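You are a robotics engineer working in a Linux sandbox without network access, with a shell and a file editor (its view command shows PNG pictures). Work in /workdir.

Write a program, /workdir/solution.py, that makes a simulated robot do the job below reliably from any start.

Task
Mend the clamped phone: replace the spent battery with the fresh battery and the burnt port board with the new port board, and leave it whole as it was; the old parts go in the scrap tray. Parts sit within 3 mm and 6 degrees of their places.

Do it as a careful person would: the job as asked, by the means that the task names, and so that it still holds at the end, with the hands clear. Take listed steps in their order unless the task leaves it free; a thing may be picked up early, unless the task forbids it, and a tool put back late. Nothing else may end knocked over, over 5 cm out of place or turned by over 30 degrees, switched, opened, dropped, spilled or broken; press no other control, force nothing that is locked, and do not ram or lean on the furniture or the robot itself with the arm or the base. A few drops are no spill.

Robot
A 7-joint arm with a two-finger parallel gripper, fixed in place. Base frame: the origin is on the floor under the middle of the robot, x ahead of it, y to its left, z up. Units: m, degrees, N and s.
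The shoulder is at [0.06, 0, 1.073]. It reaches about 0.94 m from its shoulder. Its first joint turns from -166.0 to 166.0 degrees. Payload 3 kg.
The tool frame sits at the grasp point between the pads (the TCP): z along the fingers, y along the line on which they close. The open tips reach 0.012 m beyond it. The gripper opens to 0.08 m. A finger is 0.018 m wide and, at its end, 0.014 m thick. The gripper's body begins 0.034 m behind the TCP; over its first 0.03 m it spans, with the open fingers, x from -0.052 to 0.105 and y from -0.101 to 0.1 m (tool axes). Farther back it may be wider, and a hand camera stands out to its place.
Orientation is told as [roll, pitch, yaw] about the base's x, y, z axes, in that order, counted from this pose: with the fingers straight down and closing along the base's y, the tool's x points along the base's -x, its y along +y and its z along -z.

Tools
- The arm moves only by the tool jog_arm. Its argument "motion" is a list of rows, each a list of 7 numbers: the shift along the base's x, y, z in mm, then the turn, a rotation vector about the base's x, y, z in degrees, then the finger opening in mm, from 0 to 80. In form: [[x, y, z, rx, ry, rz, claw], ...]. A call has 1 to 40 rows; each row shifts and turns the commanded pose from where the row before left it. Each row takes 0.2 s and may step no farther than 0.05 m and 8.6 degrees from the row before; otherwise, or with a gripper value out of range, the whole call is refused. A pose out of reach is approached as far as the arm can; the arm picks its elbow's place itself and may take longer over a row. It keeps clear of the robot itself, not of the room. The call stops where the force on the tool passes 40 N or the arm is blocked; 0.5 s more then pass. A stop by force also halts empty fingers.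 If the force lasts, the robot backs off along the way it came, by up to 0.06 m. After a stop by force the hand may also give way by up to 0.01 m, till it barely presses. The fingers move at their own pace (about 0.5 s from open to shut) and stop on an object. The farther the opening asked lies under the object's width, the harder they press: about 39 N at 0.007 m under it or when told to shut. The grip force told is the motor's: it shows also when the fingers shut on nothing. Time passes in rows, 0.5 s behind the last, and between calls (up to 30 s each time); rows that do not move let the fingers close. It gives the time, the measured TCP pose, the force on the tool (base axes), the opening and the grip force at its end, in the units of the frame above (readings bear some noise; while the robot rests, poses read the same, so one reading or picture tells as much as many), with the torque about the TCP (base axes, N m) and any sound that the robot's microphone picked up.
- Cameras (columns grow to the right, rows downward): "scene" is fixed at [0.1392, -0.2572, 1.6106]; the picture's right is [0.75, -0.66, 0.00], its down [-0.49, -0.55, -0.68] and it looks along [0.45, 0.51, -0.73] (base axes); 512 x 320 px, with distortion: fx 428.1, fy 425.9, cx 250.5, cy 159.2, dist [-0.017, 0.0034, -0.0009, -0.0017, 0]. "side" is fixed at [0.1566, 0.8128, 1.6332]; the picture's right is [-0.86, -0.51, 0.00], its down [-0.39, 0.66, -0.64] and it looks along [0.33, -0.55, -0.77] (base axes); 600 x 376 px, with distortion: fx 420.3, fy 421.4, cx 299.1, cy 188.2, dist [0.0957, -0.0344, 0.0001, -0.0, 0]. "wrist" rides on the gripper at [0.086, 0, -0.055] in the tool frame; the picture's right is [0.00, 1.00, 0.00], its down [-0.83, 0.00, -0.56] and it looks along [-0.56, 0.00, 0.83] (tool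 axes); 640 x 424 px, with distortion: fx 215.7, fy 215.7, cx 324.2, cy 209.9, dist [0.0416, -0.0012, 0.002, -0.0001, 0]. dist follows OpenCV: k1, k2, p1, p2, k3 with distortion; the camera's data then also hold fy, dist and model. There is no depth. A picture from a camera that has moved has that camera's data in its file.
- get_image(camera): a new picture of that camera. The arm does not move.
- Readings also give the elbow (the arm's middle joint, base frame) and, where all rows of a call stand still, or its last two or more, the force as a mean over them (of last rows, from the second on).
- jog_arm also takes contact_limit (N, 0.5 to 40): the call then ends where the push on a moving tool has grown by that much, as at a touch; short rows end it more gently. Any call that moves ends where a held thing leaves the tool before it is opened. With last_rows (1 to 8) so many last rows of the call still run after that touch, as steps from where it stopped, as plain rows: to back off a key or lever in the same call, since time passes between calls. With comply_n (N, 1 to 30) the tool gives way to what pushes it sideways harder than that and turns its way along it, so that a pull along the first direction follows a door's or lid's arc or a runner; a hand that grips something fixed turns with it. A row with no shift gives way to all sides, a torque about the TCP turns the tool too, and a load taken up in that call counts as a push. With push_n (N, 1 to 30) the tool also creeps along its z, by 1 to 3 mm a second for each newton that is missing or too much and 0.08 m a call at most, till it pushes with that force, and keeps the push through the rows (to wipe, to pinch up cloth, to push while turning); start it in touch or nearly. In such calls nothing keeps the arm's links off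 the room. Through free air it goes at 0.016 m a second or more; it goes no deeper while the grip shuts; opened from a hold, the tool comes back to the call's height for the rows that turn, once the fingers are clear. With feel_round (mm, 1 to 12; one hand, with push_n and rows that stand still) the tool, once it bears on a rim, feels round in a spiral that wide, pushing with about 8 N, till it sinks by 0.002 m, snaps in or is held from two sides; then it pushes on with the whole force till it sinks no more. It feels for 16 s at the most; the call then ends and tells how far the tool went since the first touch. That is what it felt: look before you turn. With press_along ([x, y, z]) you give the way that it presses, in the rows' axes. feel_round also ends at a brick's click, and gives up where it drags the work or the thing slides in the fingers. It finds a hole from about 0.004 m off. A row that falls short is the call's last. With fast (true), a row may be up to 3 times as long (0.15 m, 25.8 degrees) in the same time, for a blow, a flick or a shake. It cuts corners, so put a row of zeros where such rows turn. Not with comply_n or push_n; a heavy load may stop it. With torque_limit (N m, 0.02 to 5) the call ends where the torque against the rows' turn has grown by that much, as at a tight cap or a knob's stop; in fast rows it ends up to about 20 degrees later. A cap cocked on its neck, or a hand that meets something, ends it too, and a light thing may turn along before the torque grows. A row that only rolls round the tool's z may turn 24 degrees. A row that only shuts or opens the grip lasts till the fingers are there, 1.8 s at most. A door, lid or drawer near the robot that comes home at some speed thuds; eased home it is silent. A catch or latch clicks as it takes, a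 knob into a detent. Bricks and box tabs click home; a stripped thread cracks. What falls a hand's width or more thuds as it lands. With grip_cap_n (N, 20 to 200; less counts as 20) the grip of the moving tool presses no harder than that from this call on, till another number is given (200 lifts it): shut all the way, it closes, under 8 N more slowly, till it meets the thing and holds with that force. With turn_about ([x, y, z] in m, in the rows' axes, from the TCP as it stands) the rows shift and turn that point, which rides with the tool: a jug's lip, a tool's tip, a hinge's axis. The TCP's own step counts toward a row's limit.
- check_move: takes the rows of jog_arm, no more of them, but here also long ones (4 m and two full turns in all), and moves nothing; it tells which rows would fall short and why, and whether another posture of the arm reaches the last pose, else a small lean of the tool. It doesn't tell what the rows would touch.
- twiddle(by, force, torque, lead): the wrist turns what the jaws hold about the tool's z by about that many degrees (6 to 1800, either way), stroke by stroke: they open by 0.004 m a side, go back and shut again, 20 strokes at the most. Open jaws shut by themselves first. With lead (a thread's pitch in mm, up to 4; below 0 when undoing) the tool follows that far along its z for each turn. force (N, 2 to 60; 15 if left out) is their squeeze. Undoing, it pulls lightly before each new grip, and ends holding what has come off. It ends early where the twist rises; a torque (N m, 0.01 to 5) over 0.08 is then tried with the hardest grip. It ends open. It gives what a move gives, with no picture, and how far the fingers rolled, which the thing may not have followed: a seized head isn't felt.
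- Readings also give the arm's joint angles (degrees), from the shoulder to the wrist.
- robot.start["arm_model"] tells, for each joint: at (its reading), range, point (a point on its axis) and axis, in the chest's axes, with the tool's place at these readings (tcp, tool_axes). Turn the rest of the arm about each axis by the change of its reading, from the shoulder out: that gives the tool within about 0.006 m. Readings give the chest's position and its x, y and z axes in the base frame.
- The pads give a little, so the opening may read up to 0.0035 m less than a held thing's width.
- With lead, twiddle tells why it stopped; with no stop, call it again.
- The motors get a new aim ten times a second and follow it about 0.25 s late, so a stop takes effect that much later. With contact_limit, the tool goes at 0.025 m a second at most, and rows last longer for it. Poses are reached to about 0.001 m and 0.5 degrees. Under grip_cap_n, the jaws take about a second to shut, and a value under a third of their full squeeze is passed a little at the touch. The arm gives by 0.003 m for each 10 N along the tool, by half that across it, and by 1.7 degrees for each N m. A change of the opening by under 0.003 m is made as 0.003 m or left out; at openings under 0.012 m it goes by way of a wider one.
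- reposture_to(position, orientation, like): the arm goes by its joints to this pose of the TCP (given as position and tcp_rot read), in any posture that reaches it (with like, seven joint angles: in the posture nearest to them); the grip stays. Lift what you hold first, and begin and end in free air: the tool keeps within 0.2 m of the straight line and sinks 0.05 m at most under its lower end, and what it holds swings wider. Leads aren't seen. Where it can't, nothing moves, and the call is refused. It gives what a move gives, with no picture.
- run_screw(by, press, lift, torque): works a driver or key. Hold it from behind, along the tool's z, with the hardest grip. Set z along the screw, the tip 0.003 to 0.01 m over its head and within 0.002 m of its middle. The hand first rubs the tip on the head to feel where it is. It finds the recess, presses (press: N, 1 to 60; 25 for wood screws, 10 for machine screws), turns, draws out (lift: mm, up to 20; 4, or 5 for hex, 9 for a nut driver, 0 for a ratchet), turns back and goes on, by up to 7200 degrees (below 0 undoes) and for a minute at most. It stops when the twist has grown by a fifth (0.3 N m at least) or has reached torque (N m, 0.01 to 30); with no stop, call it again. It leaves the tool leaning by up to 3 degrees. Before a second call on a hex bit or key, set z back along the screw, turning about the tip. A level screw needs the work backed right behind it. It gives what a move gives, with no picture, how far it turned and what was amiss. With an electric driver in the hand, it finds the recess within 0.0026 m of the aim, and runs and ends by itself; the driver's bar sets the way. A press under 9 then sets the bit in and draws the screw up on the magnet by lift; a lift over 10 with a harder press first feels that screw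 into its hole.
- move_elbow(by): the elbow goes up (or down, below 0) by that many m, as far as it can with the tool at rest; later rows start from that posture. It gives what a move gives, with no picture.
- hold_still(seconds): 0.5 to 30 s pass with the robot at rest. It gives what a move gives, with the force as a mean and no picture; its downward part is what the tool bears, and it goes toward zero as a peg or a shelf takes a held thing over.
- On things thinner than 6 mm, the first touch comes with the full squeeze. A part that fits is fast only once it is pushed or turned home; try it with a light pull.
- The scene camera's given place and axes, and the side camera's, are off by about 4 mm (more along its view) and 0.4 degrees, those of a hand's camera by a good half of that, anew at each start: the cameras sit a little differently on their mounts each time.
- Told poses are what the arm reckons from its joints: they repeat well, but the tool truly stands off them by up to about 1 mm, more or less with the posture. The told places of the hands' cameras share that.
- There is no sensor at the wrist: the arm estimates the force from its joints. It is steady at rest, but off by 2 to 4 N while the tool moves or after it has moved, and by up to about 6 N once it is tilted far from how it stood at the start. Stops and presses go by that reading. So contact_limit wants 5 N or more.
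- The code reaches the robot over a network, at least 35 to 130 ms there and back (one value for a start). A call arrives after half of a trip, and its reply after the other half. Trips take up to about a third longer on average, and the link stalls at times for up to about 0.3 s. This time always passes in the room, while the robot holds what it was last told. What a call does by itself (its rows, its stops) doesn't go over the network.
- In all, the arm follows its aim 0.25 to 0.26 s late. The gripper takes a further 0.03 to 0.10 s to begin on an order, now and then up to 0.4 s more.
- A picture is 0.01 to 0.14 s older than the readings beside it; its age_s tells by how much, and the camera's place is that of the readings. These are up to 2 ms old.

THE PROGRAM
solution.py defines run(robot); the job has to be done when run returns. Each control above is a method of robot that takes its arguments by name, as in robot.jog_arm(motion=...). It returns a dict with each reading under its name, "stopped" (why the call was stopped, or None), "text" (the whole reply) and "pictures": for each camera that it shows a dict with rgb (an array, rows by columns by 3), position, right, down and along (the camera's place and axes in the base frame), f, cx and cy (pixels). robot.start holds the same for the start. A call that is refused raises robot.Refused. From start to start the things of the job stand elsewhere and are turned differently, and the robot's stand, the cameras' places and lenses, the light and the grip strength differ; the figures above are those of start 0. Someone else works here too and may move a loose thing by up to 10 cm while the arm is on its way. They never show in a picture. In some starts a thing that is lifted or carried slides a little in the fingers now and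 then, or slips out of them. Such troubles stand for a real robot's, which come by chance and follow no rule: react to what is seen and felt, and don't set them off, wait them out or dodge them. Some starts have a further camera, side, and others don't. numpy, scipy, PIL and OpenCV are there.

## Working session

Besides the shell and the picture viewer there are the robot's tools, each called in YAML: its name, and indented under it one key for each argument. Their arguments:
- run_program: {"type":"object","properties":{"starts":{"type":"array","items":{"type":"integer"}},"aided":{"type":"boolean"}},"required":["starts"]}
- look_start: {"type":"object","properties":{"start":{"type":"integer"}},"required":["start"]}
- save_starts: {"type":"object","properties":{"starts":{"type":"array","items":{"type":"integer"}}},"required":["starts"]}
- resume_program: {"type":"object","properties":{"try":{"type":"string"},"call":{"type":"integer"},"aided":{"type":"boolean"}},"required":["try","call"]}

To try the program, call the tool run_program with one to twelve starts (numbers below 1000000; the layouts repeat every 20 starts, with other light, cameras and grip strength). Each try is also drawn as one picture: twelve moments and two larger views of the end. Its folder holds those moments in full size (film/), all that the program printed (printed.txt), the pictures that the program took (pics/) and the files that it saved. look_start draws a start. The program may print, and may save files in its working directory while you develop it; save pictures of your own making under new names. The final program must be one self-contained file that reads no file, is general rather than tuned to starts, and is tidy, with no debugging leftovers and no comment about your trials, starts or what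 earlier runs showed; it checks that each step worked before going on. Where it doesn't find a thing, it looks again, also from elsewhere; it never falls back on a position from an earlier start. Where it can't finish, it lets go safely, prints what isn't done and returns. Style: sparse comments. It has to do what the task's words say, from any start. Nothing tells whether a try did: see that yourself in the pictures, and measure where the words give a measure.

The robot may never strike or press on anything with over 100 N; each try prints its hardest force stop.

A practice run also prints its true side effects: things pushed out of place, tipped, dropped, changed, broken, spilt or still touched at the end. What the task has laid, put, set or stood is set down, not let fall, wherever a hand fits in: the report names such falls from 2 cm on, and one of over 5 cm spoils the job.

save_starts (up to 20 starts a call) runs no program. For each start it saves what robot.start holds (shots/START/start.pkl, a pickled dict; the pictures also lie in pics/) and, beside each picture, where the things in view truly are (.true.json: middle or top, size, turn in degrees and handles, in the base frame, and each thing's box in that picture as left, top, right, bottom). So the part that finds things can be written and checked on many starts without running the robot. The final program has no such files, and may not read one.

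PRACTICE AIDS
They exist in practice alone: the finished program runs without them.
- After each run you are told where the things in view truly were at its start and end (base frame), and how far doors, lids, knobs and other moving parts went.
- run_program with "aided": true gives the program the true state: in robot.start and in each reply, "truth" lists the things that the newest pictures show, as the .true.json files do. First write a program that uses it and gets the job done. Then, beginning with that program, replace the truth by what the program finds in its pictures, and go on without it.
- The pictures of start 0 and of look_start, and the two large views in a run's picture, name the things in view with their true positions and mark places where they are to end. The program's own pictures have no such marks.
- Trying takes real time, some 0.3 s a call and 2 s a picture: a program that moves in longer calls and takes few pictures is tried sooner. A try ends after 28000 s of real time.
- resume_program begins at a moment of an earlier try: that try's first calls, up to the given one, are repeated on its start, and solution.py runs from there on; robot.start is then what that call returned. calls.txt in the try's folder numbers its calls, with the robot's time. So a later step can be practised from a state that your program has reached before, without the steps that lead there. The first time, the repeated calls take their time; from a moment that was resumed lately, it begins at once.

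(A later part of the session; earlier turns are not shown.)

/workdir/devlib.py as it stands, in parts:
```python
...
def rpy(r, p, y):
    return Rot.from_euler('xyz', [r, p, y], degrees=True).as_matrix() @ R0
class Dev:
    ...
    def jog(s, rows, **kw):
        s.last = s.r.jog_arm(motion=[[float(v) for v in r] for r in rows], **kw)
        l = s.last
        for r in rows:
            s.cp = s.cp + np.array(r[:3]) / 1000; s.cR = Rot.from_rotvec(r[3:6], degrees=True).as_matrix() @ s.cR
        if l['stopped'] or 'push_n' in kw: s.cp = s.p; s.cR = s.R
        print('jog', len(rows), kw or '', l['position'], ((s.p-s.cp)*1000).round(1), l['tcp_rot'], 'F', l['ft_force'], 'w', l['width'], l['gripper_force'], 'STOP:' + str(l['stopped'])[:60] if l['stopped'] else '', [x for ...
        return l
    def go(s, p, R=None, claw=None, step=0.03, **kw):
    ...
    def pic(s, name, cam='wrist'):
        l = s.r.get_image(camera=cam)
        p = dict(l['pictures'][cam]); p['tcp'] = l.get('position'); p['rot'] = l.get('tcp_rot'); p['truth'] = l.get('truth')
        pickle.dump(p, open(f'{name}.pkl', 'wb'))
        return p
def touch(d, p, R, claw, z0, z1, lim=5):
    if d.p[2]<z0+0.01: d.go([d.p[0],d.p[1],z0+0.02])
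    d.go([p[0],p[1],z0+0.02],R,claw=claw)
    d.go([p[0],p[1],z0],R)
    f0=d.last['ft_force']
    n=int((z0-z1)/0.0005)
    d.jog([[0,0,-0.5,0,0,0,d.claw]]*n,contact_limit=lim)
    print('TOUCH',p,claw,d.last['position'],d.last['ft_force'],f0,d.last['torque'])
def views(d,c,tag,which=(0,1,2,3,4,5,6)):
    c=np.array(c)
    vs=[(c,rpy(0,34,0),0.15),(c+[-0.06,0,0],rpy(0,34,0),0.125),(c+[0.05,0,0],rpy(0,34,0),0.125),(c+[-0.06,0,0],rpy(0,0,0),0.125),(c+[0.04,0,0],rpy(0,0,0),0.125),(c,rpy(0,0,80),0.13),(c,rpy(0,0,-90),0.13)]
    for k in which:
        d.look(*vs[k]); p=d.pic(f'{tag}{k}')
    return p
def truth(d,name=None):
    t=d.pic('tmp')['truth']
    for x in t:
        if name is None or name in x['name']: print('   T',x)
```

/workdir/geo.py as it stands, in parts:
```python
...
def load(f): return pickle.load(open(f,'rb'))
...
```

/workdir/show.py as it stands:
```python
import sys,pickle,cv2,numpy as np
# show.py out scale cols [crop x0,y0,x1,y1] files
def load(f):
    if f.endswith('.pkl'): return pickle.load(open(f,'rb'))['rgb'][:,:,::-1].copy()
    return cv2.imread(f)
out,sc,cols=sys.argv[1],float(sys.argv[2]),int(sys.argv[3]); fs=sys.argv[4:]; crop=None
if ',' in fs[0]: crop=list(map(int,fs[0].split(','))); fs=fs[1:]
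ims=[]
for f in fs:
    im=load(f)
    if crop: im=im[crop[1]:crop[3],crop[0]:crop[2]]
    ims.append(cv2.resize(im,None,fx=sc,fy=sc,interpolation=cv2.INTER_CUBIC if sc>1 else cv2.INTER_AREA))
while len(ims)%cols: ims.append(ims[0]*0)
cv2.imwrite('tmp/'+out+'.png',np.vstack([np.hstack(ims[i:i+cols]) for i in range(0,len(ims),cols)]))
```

View /workdir/tmp/a.png

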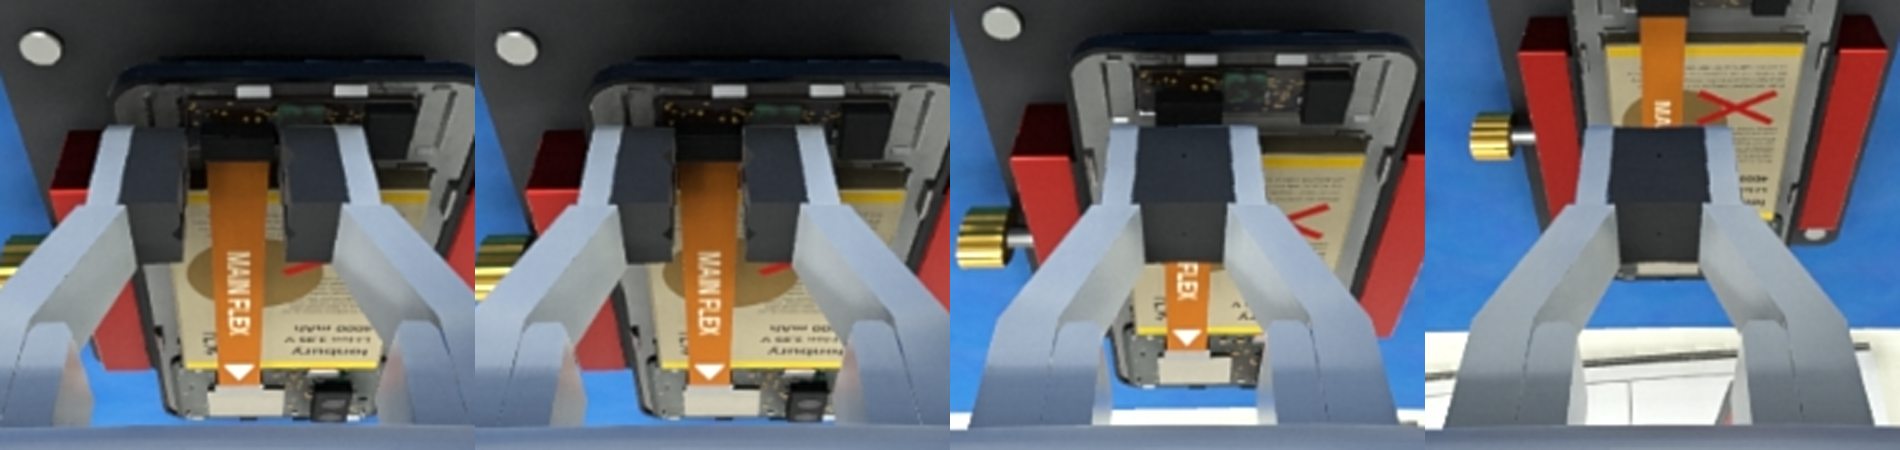

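```bash
cd /workdir; python3 - <<'E'
import pickle,cv2,numpy as np
a=pickle.load(open('runs/003_start0/a0.pkl','rb'))['rgb'][260:340,175:255,::-1]
b=pickle.load(open('runs/002_start0/v5.pkl','rb'))['rgb'][260:340,175:255,::-1]
im=np.hstack([cv2.resize(x,None,fx=7,fy=7,interpolation=cv2.INTER_CUBIC) for x in (a,b)])
cv2.imwrite('tmp/a.png',(255*(im/255)**0.5).astype('u1'))
E
python3 - <<'E'
s=open('/workdir/devlib.py').read()
s=s.replace("print('   T',x)","print('   T',x['name'],x.get('centre'),x.get('yaw'),x.get('tilt'),x.get('foot_top_z'))")
s=s.replace("    print('TOUCH'","    if 0: print('TOUCH'")
open('/workdir/devlib.py','w').write(s)
E
cat > body.py <<'E'
def run(robot):
    d = Dev(robot); d.claw=17
    R=rpy(0,0,0)
    d.go([0.583,0.188,0.83],R)
    touch(d,[0.595+0.042,0.1878],R,17,0.792,0.778); d.pic('f0')
    d.claw=0; d.jog([[0,0,0,0,0,0,0]]*2,grip_cap_n=20); d.pic('f1')
    for i in range(8):
        d.jog([[0,0,1,0,0,0,0]]*1)
    truth(d,'flex'); d.pic('f2')
    d.go([d.cp[0],d.cp[1],0.83]); d.pic('f3'); truth(d,'flex')
    d.pic('f4','side')
E
cat devlib.py body.py > solution.py
```

```text
(no output)
```

View /workdir/tmp/a.png

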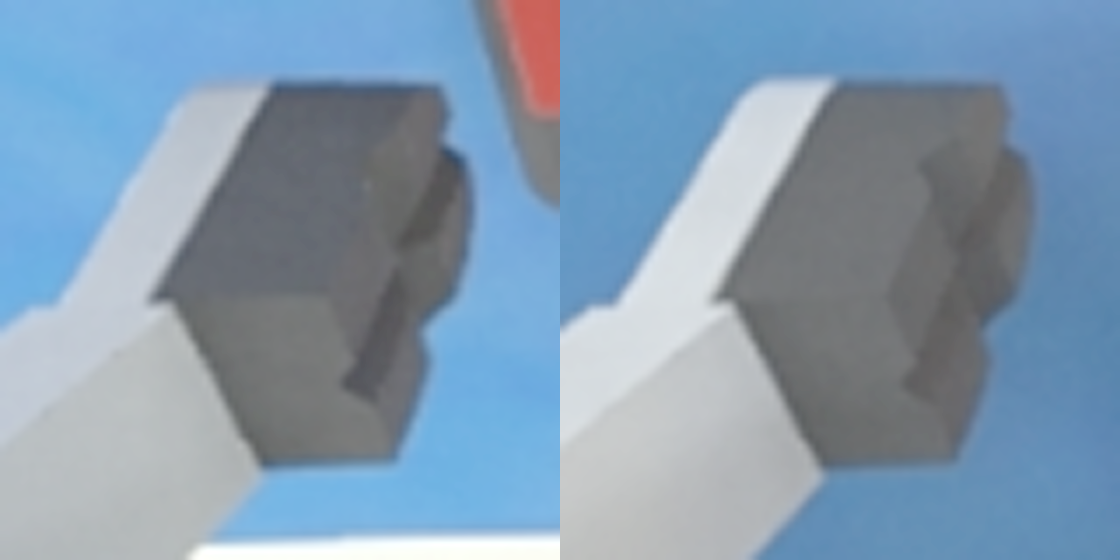

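resume_program:
  try: "runs/004_start0"
  call: 72
  aided: true

```text
start 0: the program ran to its end; ended at 112 s after 21 calls; force stops 0; side effects: fx flex is still touched; picture: runs/010_start0/film.png
truly, at the start (base frame, m): new port board middle [0.474, 0.408, 0.757], turned -93.0 degrees; fresh battery middle [0.558, 0.404, 0.757], turned -93.0 degrees; purple back cover middle [0.595, 0.2, 0.784], turned -90.0 degrees; scrap top [0.575, 0.552, 0.746], turned 0.0 degrees
truly, at the end (base frame, m): new port board middle [0.474, 0.408, 0.757], turned -93.0 degrees; fresh battery middle [0.558, 0.404, 0.757], turned -93.0 degrees; flex cable middle [0.583, 0.188, 0.819], turned -90.0 degrees; shield cover middle [0.651, 0.05, 0.744], turned -90.0 degrees; loudspeaker middle [0.527, 0.05, 0.746], turned -90.0 degrees; purple back cover middle [0.595, -0.05, 0.756], turned -90.0 degrees; spent battery middle [0.589, 0.2, 0.772], turned -90.0 degrees; burnt port board middle [0.526, 0.2, 0.772], turned -90.0 degrees; scrap top [0.575, 0.552, 0.746], turned 0.0 degrees; spares board middle [0.531, 0.405, 0.748], turned -93.0 degrees; phone leaflet middle [0.926, 0.113, 0.873], turned -82.0 degrees; scrap tray middle [0.575, 0.552, 0.752], turned 0.0 degrees
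jog 5  [0.5826, 0.1874, 0.8299] [-0.4 -0.6 -0.1] [0.0, -0.1, -0.3] F [-0.4, 0.2, -0.7] w 0.017 0.0  []
jog 2  [0.6372, 0.1874, 0.8118] [ 0.2 -0.4 -0.2] [-0.1, 0.1, -0.3] F [-0.5, 0.0, 0.0] w 0.017 0.2  []
jog 1  [0.6372, 0.1871, 0.7929] [ 0.2 -0.7  0.9] [0.0, -0.1, -0.4] F [-2.0, 0.8, 0.1] w 0.017 0.0  []
jog 28 {'contact_limit': 5} [0.6371, 0.1867, 0.785] [0. 0. 0.] [0.0, -0.1, -0.3] F [-1.6, 0.8, 2.6] w 0.017 0.1 STOP:stopped in row 17: the force on the tool changed by as much  []
jog 2 {'grip_cap_n': 20} [0.6371, 0.1872, 0.7849] [ 0.   0.5 -0.1] [0.0, -0.1, -0.3] F [-0.7, 0.1, 1.6] w 0.0133 18.1  ['heard: pop']
jog 1  [0.6369, 0.1873, 0.7857] [-0.2  0.6 -0.3] [-0.1, -0.1, -0.3] F [0.2, 0.6, 1.2] w 0.0133 18.0  ['heard: snap']
jog 1  [0.637, 0.1875, 0.788] [-0.1  0.8  1. ] [0.0, -0.1, -0.3] F [-0.4, -0.3, -0.5] w 0.0133 17.3  ['heard: pop']
jog 1  [0.6367, 0.1874, 0.7876] [-0.4  0.7 -0.4] [0.0, -0.1, -0.3] F [-1.3, 0.3, 0.0] w 0.0133 17.5  []
jog 1  [0.6369, 0.1873, 0.7887] [-0.2  0.6 -0.3] [0.0, -0.1, -0.3] F [-0.7, 0.1, -0.3] w 0.0133 18.2  []
jog 1  [0.6368, 0.1874, 0.7897] [-0.3  0.7 -0.3] [0.0, -0.1, -0.3] F [-0.7, 0.5, -0.7] w 0.0133 17.3  []
jog 1  [0.6367, 0.1875, 0.7906] [-0.4  0.8 -0.4] [0.0, -0.1, -0.3] F [-0.6, 0.2, 0.0] w 0.0133 18.4  []
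jog 1  [0.6368, 0.1873, 0.7917] [-0.3  0.6 -0.3] [0.0, -0.1, -0.3] F [-0.6, 0.0, 0.0] w 0.0133 17.9  []
jog 1  [0.6366, 0.1876, 0.7927] [-0.5  0.9 -0.3] [0.0, -0.1, -0.3] F [-0.6, 0.0, 0.1] w 0.0133 17.9  []
   T flex cable [0.583, 0.188, 0.781] -90.0 0 [0.779, 0.784]
jog 2  [0.6367, 0.1872, 0.8298] [-0.4  0.5 -0.2] [-0.1, 0.0, -0.3] F [-1.6, -0.7, -1.7] w 0.0133 17.8  []
   T flex cable [0.583, 0.188, 0.819] -90.0 0 [0.816, 0.821]
```

```bash
cd /workdir; tail -3 runs/010_start0/calls.txt; cat > body.py <<'E'
def up(d,n=6):
    for i in range(n//2):
        d.jog([[0,0,1,0,0,0,d.claw]]*2)
    d.go([d.cp[0],d.cp[1],0.83])
def run(robot):
    d = Dev(robot); d.claw=0
    R=rpy(0,0,0)
    d.go([0.637,-0.13,0.83],R)
    touch(d,[0.637,-0.13],R,0,0.765,0.75); d.pic('f0')
    d.claw=20; d.jog([[0,0,0,0,0,0,20]]); truth(d,'flex')
    d.go([0.637,-0.13,0.83],R)
    d.go([0.584,0.2,0.83],R,claw=80)
    views(d,[0.595,0.2,0.772],'u',(1,2,3))
    d.go([0.584,0.2,0.83],R,claw=62)
    touch(d,[0.584,0.2],R,62,0.792,0.778)
    d.jog([[0,0,0.7,0,0,0,62]]); d.claw=0; d.jog([[0,0,0,0,0,0,0]],grip_cap_n=30); d.pic('b0'); up(d,10); d.pic('b1'); truth(d,'spent')
    d.go([0.575,0.535,0.83],R)
    touch(d,[0.575,0.535],R,0,0.768,0.752)
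    d.claw=62; d.jog([[0,0,0,0,0,0,62]]); truth(d,'spent')
    d.go([0.575,0.535,0.83],R)
    d.go([0.526,0.2,0.83],R,claw=50)
    touch(d,[0.526,0.2],R,50,0.792,0.778)
    d.jog([[0,0,0.3,0,0,0,50]]); d.claw=0; d.jog([[0,0,0,0,0,0,0]],grip_cap_n=20); d.pic('p0'); up(d,10); d.pic('p1'); truth(d,'burnt')
    d.go([0.575,0.585,0.83],rpy(0,0,-90))
    touch(d,[0.575,0.585],rpy(0,0,-90),0,0.768,0.752)
    d.claw=50; d.jog([[0,0,0,0,0,0,50]]); truth(d,'burnt')
    d.go([0.575,0.585,0.85])
    d.go([0.584,0.2,0.85],R,claw=80)
    views(d,[0.595,0.2,0.772],'v')
    truth(d)
E
cat devlib.py body.py > solution.py
```

```text
91 111.3 s get_image
92 111.4 s get_image
93 111.5 s get_image
```

resume_program:
  try: "runs/010_start0"
  call: 92
  aided: true

```text
start 0: the program ran to its end; ended at 216 s after 75 calls; force stops 0; side effects: none; picture: runs/011_start0/film.png
truly, at the start (base frame, m): new port board middle [0.474, 0.408, 0.757], turned -93.0 degrees; fresh battery middle [0.558, 0.404, 0.757], turned -93.0 degrees; purple back cover middle [0.595, 0.2, 0.784], turned -90.0 degrees; scrap top [0.575, 0.552, 0.746], turned 0.0 degrees
truly, at the end (base frame, m): new port board middle [0.474, 0.408, 0.757], turned -93.0 degrees; fresh battery middle [0.558, 0.404, 0.757], turned -93.0 degrees; flex cable middle [0.584, -0.13, 0.744], turned -90.0 degrees; shield cover middle [0.651, 0.05, 0.744], turned -90.0 degrees; loudspeaker middle [0.527, 0.05, 0.746], turned -90.0 degrees; purple back cover middle [0.595, -0.05, 0.756], turned -90.0 degrees; spent battery middle [0.581, 0.535, 0.749], turned -90.0 degrees; burnt port board middle [0.567, 0.584, 0.749], turned 179.0 degrees; scrap top [0.575, 0.552, 0.746], turned 0.0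 degrees; spares board middle [0.531, 0.405, 0.748], turned -93.0 degrees; phone leaflet middle [0.926, 0.113, 0.873], turned -82.0 degrees; scrap tray middle [0.575, 0.552, 0.752], turned 0.0 degrees
[]
jog 2  [0.5256, 0.2009, 0.8303] [-0.1  0.   0.3] [-0.1, -0.1, 0.0] F [-0.3, 0.7, -0.8] w 0.0252 21.1  []
   T burnt port board [0.526, 0.193, 0.819] -90.0 2 [0.815, 0.822]
jog 13  [0.5748, 0.5847, 0.8305] [-0.2 -0.3  0.5] [0.0, -0.1, -90.1] F [-0.2, 1.5, 0.8] w 0.0245 18.7  []
jog 2  [0.5748, 0.5847, 0.7893] [-0.2 -0.3  1.3] [0.1, -0.1, -90.1] F [-0.1, 0.3, 0.0] w 0.0245 19.0  []
jog 1  [0.575, 0.5843, 0.769] [ 0.  -0.7  1. ] [0.0, -0.1, -90.1] F [-1.4, 0.8, 0.4] w 0.0245 19.0  []
jog 32 {'contact_limit': 5} [0.5753, 0.5845, 0.7606] [0. 0. 0.] [0.0, -0.2, -90.1] F [-1.1, -0.3, 0.8] w 0.0245 18.5 STOP:stopped in row 21: the force on the tool changed by as much  []
jog 1  [0.5753, 0.5844, 0.7606] [ 0.  -0.1  0. ] [0.0, -0.2, -90.1] F [-0.7, -0.3, 0.3] w 0.0496 0.2  []
   T burnt port board [0.567, 0.584, 0.749] 179.0 0 [0.746, 0.751]
jog 3  [0.5749, 0.5847, 0.8502] [-0.1 -0.3  0.2] [0.0, -0.1, -90.1] F [-0.6, -0.6, 0.2] w 0.0496 0.1  []
jog 13  [0.5836, 0.1996, 0.8497] [-0.4 -0.4 -0.3] [0.2, 0.3, 0.3] F [-0.1, 0.8, 0.6] w 0.0796 0.0  []
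jog 5  [0.6348, 0.1998, 0.8283] [-0.1 -0.2 -0. ] [0.0, 34.0, -0.1] F [-0.6, -0.5, -0.3] w 0.0796 0.0  []
jog 3  [0.5757, 0.1997, 0.8041] [ 0.7 -0.3  0.8] [0.1, 34.0, -0.1] F [-0.4, -1.0, -2.2] w 0.0796 0.0  []
jog 4  [0.6857, 0.1997, 0.8032] [ 0.7 -0.3 -0.1] [0.0, 34.0, -0.1] F [-1.0, -0.4, -1.0] w 0.0796 0.0  []
jog 5  [0.551, 0.1999, 0.82] [ 0.3 -0.1 -0.4] [0.1, 0.2, 0.1] F [0.1, -0.5, -1.1] w 0.0796 0.1  []
jog 4  [0.6507, 0.2011, 0.821] [0.  1.1 0.6] [0.0, 0.3, 0.1] F [-1.7, 0.4, -1.1] w 0.0796 0.1  []
jog 12  [0.5967, 0.2124, 0.8236] [-0.5 -0.3 -0.9] [0.0, -0.1, 80.0] F [-0.5, 0.7, 0.5] w 0.0796 0.0  []
jog 25  [0.5938, 0.1876, 0.8234] [-1.2  0.5 -1.1] [0.3, 0.2, -90.1] F [0.1, 1.0, -0.6] w 0.0796 0.1  []
   T new port board [0.474, 0.408, 0.757] -93.0 0 [0.754, 0.759]
   T fresh battery [0.558, 0.404, 0.757] -93.0 0 [0.754, 0.759]
   T flex cable [0.584, -0.13, 0.744] -90.0 0 [0.742, 0.746]
   T shield cover [0.651, 0.05, 0.744] -90.0 0 [0.742, 0.747]
   T loudspeaker [0.527, 0.05, 0.746] -90.0 0 [0.742, 0.749]
   T purple back cover [0.595, -0.05, 0.756] -90.0 0 [0.742, 0.77]
   T spent battery [0.581, 0.535, 0.749] -90.0 0 [0.746, 0.751]
   T burnt port board [0.567, 0.584, 0.749] 179.0 0 [0.746, 0.751]
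   T scrap None 0.0 None None
   T spares board [0.531, 0.405, 0.748] -93.0 0 [0.742, 0.754]
   T phone leaflet [0.926, 0.113, 0.873] -82.0 0 [0.74, 1.005]
   T scrap tray [0.575, 0.552, 0.752] 0.0 0 [0.742, 0.762]
```

```bash
cd /workdir; R=runs/011_start0; grep -E "STOP|heard|  T " $R/printed.txt | cut -c1-190| head -20; python3 show.py a 2.5 3 200,170,450,380 $R/{f0,b0,b1,p0,p1}.pkl; python3 show.py b 2.4 3 190,110,460,330 $R/{u1,u3,v0,v3,v5,v6}.pkl
```

```text
jog 30 {'contact_limit': 5} [0.637, -0.1294, 0.7557] [0. 0. 0.] [0.2, 0.2, 0.3] F [-0.1, -0.2, 0.5] w 0.0133 18.3 STOP:stopped in row 20: the force on the tool changed by as much  []
   T flex cable [0.584, -0.13, 0.744] -90.0 0 [0.742, 0.746]
   T flex carton [0.985, -0.24, 0.78] -95.0 0 [0.74, 0.82]
jog 28 {'contact_limit': 5} [0.5838, 0.2004, 0.7825] [0. 0. 0.] [-0.1, -0.1, 0.0] F [-1.0, 0.4, 1.4] w 0.0619 0.0 STOP:stopped in row 22: the force on the tool changed by as much  []
jog 2  [0.5846, 0.2, 0.7886] [ 0.8 -0.4 -0.6] [-0.2, -0.1, 0.0] F [0.2, -0.2, -0.9] w 0.0551 26.2  ['heard: pop']
   T spent battery [0.59, 0.2, 0.818] -90.0 0 [0.815, 0.821]
jog 32 {'contact_limit': 5} [0.5757, 0.5349, 0.7605] [0. 0. 0.] [0.2, 0.0, -0.1] F [-0.8, -1.1, 1.4] w 0.0551 26.1 STOP:stopped in row 20: the force on the tool changed by as much  []
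   T spent battery [0.581, 0.535, 0.749] -90.0 0 [0.746, 0.751]
jog 28 {'contact_limit': 5} [0.5259, 0.2, 0.7822] [0. 0. 0.] [0.0, 0.2, -0.1] F [-0.9, 0.1, -0.1] w 0.05 0.1 STOP:stopped in row 22: the force on the tool changed by as much  []
jog 2  [0.5257, 0.2009, 0.784] [0. 0. 0.] [-0.1, -0.1, 0.0] F [-1.0, 0.0, -0.4] w 0.0262 0.0 STOP:stopped in row 2: the held thing left the tool; the commande ['heard: pop']
   T burnt port board [0.526, 0.193, 0.819] -90.0 2 [0.815, 0.822]
jog 32 {'contact_limit': 5} [0.5753, 0.5845, 0.7606] [0. 0. 0.] [0.0, -0.2, -90.1] F [-1.1, -0.3, 0.8] w 0.0245 18.5 STOP:stopped in row 21: the force on the tool changed by as much  []
   T burnt port board [0.567, 0.584, 0.749] 179.0 0 [0.746, 0.751]
   T new port board [0.474, 0.408, 0.757] -93.0 0 [0.754, 0.759]
   T fresh battery [0.558, 0.404, 0.757] -93.0 0 [0.754, 0.759]
   T flex cable [0.584, -0.13, 0.744] -90.0 0 [0.742, 0.746]
   T shield cover [0.651, 0.05, 0.744] -90.0 0 [0.742, 0.747]
   T loudspeaker [0.527, 0.05, 0.746] -90.0 0 [0.742, 0.749]
   T purple back cover [0.595, -0.05, 0.756] -90.0 0 [0.742, 0.77]
   T spent battery [0.581, 0.535, 0.749] -90.0 0 [0.746, 0.751]
```

View /workdir/tmp/a.png

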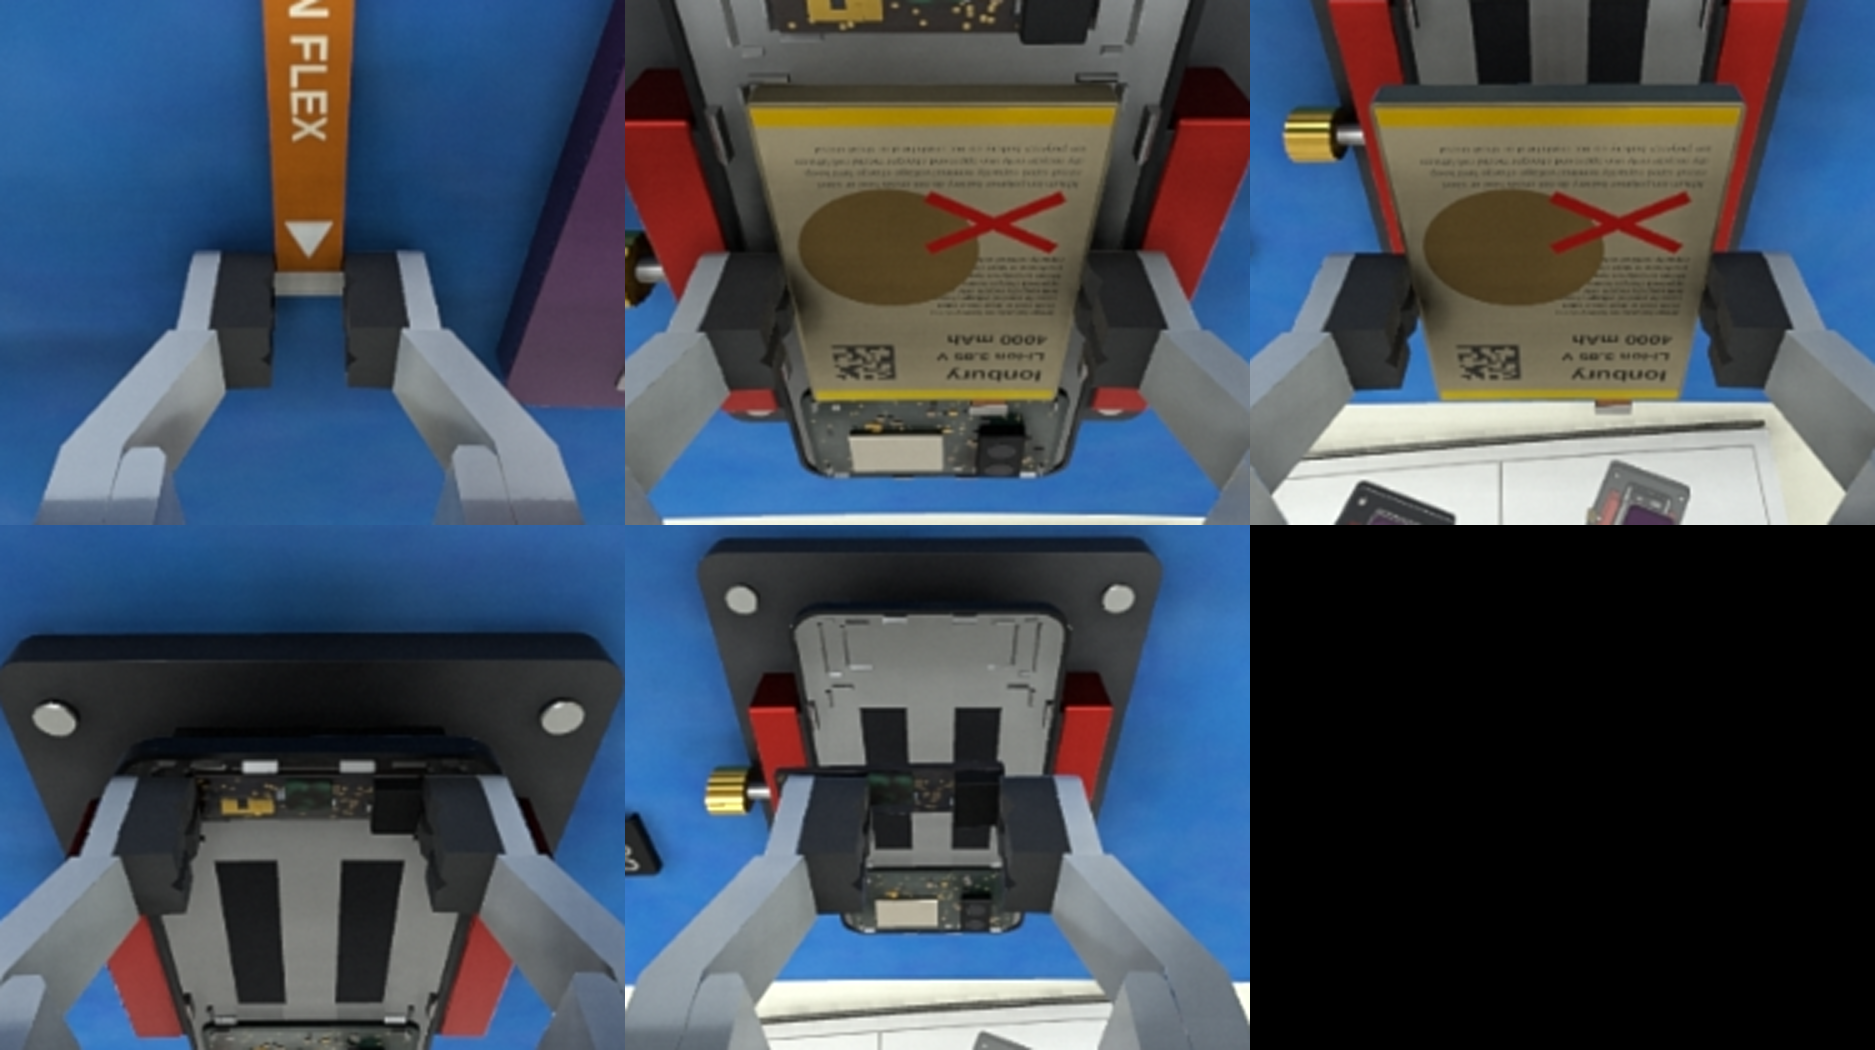

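View /workdir/tmp/b.png

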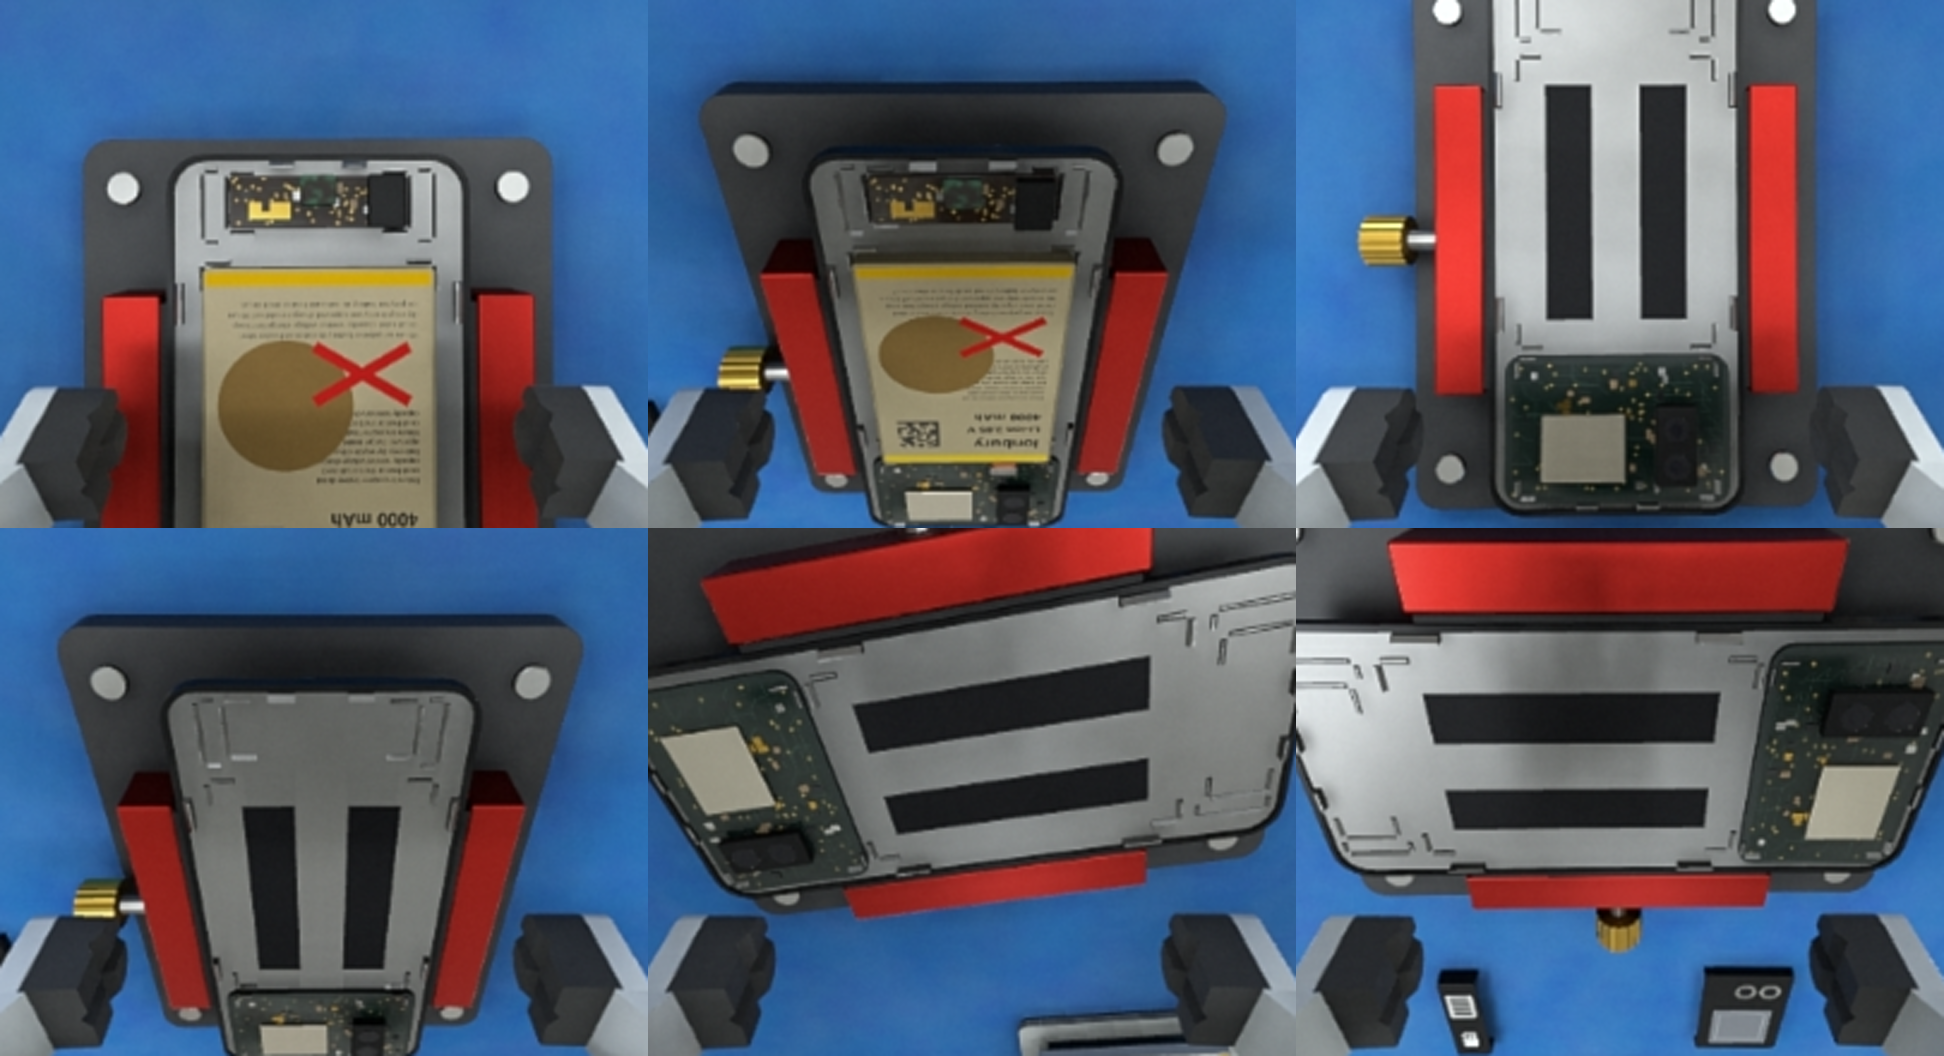

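```bash
cd /workdir; tail -2 runs/011_start0/calls.txt; cat >> devlib.py <<'E'
def up(d,n=6,z=0.83):
    for i in range(n//2):
        d.jog([[0,0,1,0,0,0,d.claw]]*2)
    d.go([d.cp[0],d.cp[1],z])
def off(c,yaw,x,y):
    a=np.radians(yaw); return [c[0]+(x*np.cos(a)-y*np.sin(a))/1000,c[1]+(x*np.sin(a)+y*np.cos(a))/1000]
E
cat > body.py <<'E'
def run(robot):
    d = Dev(robot); d.claw=19
    d.go([0.594,0.19,0.86])
    p=off([0.474,0.408],-3,0,16); R=rpy(0,0,0)
    d.go([*p,0.85],R); R=rpy(0,0,87); d.go([*p,0.82],R); d.pic('n0')
    d.go([*p,0.79],R); d.pic('n1')
    d.go([*p,0.7675],R,step=0.002,contact_limit=5); d.pic('n2')
    d.claw=0; d.jog([[0,0,0,0,0,0,0]]*2,grip_cap_n=25); up(d,4); d.pic('n3'); truth(d,'new')
    R=rpy(0,0,90)
    d.go([0.526,0.216,0.83],R)
    d.go([0.526,0.216,0.80],R)
    d.go([0.526,0.216,0.787],R,step=0.004); d.pic('n4'); truth(d,'new')
    for i in range(9):
        d.jog([[0,0,-1,0,0,0,0]])
    truth(d,'new'); d.pic('n5')
E
cat devlib.py body.py > solution.py
```

```text
166 215.7 s get_image
167 215.8 s get_image
```

resume_program:
  try: "runs/011_start0"
  call: 166
  aided: true

```text
start 0: the program ran to its end; ended at 243 s after 30 calls; force stops 1, the hardest at 47 N; side effects: fx port old is still touched; fx battery old was dropped, not set down; picture: runs/012_start0/film.png
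truly, at the start (base frame, m): new port board middle [0.474, 0.408, 0.757], turned -93.0 degrees; fresh battery middle [0.558, 0.404, 0.757], turned -93.0 degrees; purple back cover middle [0.595, 0.2, 0.784], turned -90.0 degrees; scrap top [0.575, 0.552, 0.746], turned 0.0 degrees
truly, at the end (base frame, m): new port board middle [0.471, 0.413, 0.757], turned -84.0 degrees; fresh battery middle [0.545, 0.436, 0.757], turned -75.0 degrees; flex cable middle [0.584, -0.13, 0.744], turned -90.0 degrees; shield cover middle [0.651, 0.05, 0.744], turned -90.0 degrees; loudspeaker middle [0.527, 0.05, 0.746], turned -90.0 degrees; purple back cover middle [0.595, -0.05, 0.756], turned -90.0 degrees; spent battery middle [0.587, 0.308, 0.745], turned -89.0 degrees; burnt port board middle [0.526, 0.2, 0.772], turned -90.0 degrees; scrap top [0.575, 0.552, 0.746], turned 0.0 degrees; spares board middle [0.525, 0.42, 0.748], turned -83.0 degrees; scrap tray middle [0.575, 0.552, 0.752], turned 0.0 degrees; phone leaflet middle [0.926, 0.113, 0.873], turned -82.0 degrees
jog 7  [0.5942, 0.1903, 0.8599] [ 0.2  0.3 -0.1] [-0.3, 0.4, -90.1] F [-0.3, -1.0, -1.0] w 0.0299 0.1  []
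jog 13  [0.4746, 0.4245, 0.8492] [-0.2  0.5 -0.8] [0.2, -0.1, -0.1] F [-0.9, 0.4, -1.1] w 0.019 0.0  []
jog 13  [0.4744, 0.424, 0.8194] [-0.4  0.  -0.6] [0.1, -0.1, 87.0] F [-1.1, 0.8, -0.7] w 0.019 0.0  []
jog 2  [0.475, 0.4242, 0.79] [0.2 0.2 0. ] [0.1, -0.1, 86.8] F [-0.2, 0.6, -0.4] w 0.019 0.0  []
jog 12 {'contact_limit': 5} [0.4751, 0.4244, 0.7713] [0. 0. 0.] [0.1, -0.1, 86.8] F [-0.4, 0.1, 0.3] w 0.019 0.1 STOP:stopped in row 12: the force on the tool changed by as much  []
jog 2 {'grip_cap_n': 25} [0.475, 0.4244, 0.7714] [-0.1  0.   0.1] [0.1, -0.1, 86.8] F [-0.3, 0.4, -0.6] w 0.0 0.0  []
jog 2  [0.4748, 0.4243, 0.7729] [-0.3 -0.1 -0.4] [0.1, -0.1, 86.8] F [0.0, 0.6, -0.5] w 0.0 0.1  []
jog 2  [0.4748, 0.4246, 0.7752] [-0.3  0.2 -0.1] [0.1, -0.1, 86.8] F [-0.4, 0.4, -1.2] w 0.0 0.2  []
jog 2  [0.4743, 0.4238, 0.8295] [-0.8 -0.6 -0.5] [0.1, -0.1, 86.8] F [-1.1, 0.3, 0.0] w 0.0 0.1  []
   T new port board [0.471, 0.413, 0.757] -84.0 0 [0.754, 0.76]
jog 8  [0.5254, 0.215, 0.83] [-0.6 -1.   0. ] [-0.2, -0.1, 90.2] F [-1.0, -1.0, -0.5] w 0.0 0.1  []
jog 1  [0.5256, 0.2151, 0.7994] [-0.4 -0.9 -0.6] [-0.2, 0.1, 90.1] F [-0.3, -0.1, 0.5] w 0.0 0.0  []
jog 4  [0.5259, 0.2157, 0.7867] [-0.1 -0.3 -0.3] [-0.2, 0.0, 90.1] F [0.2, -0.2, 0.5] w 0.0 0.0  []
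   T new port board [0.471, 0.413, 0.757] -84.0 0 [0.754, 0.76]
jog 1  [0.5259, 0.2157, 0.7865] [-0.1 -0.3  0.5] [-0.2, 0.0, 90.1] F [0.2, -0.4, 2.9] w 0.0 0.2  []
jog 1  [0.5259, 0.2157, 0.7864] [-0.1 -0.3  1.4] [-0.2, 0.0, 90.1] F [-0.9, -0.7, 5.9] w 0.0 0.2  []
jog 1  [0.5259, 0.2157, 0.7864] [-0.1 -0.3  2.4] [-0.2, 0.0, 90.1] F [-1.6, -1.2, 8.4] w 0.0 0.5  []
jog 1  [0.5259, 0.2157, 0.7863] [-0.1 -0.3  3.3] [-0.2, 0.0, 90.1] F [-2.5, -1.7, 10.6] w 0.0 0.3  []
jog 1  [0.526, 0.2157, 0.7863] [ 0.  -0.3  4.3] [-0.3, 0.0, 90.0] F [-3.3, -2.1, 13.2] w 0.0 0.1  []
jog 1  [0.5261, 0.2157, 0.7863] [ 0.1 -0.3  5.3] [-0.3, 0.0, 90.0] F [-4.3, -2.3, 15.4] w 0.0 0.4  []
jog 1  [0.5262, 0.2158, 0.7862] [ 0.2 -0.2  6.2] [-0.3, 0.0, 90.0] F [-4.9, -2.8, 17.4] w 0.0 0.2  []
jog 1  [0.5262, 0.2158, 0.7862] [ 0.2 -0.2  7.2] [-0.3, 0.0, 90.0] F [-5.8, -3.1, 19.9] w 0.0 0.0  []
jog 1  [0.5263, 0.2159, 0.7862] [ 0.3 -0.1  8.2] [-0.3, 0.0, 90.0] F [-6.6, -3.5, 22.5] w 0.0 0.2  []
   T new port board [0.471, 0.413, 0.757] -84.0 0 [0.754, 0.76]
```

```bash
cd /workdir; R=runs/012_start0; tail -14 $R/calls.txt | tr '\n' ';'; head -8 $R/printed.txt; python3 show.py a 3 3 230,190,420,350 $R/n{0,1,2,3,4,5}.pkl
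```

```text
183 235.4 s jog_arm;184 235.5 s get_image;185 235.7 s get_image;186 236.5 s jog_arm;187 237.3 s jog_arm;188 238.1 s jog_arm;189 238.9 s jog_arm;190 239.7 s jog_arm;191 240.6 s jog_arm;192 241.4 s jog_arm;193 242.2 s jog_arm;194 243.0 s jog_arm;195 243.1 s get_image;196 243.2 s get_image;jog 7  [0.5942, 0.1903, 0.8599] [ 0.2  0.3 -0.1] [-0.3, 0.4, -90.1] F [-0.3, -1.0, -1.0] w 0.0299 0.1  []
jog 13  [0.4746, 0.4245, 0.8492] [-0.2  0.5 -0.8] [0.2, -0.1, -0.1] F [-0.9, 0.4, -1.1] w 0.019 0.0  []
jog 13  [0.4744, 0.424, 0.8194] [-0.4  0.  -0.6] [0.1, -0.1, 87.0] F [-1.1, 0.8, -0.7] w 0.019 0.0  []
jog 2  [0.475, 0.4242, 0.79] [0.2 0.2 0. ] [0.1, -0.1, 86.8] F [-0.2, 0.6, -0.4] w 0.019 0.0  []
jog 12 {'contact_limit': 5} [0.4751, 0.4244, 0.7713] [0. 0. 0.] [0.1, -0.1, 86.8] F [-0.4, 0.1, 0.3] w 0.019 0.1 STOP:stopped in row 12: the force on the tool changed by as much  []
jog 2 {'grip_cap_n': 25} [0.475, 0.4244, 0.7714] [-0.1  0.   0.1] [0.1, -0.1, 86.8] F [-0.3, 0.4, -0.6] w 0.0 0.0  []
jog 2  [0.4748, 0.4243, 0.7729] [-0.3 -0.1 -0.4] [0.1, -0.1, 86.8] F [0.0, 0.6, -0.5] w 0.0 0.1  []
jog 2  [0.4748, 0.4246, 0.7752] [-0.3  0.2 -0.1] [0.1, -0.1, 86.8] F [-0.4, 0.4, -1.2] w 0.0 0.2  []
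```

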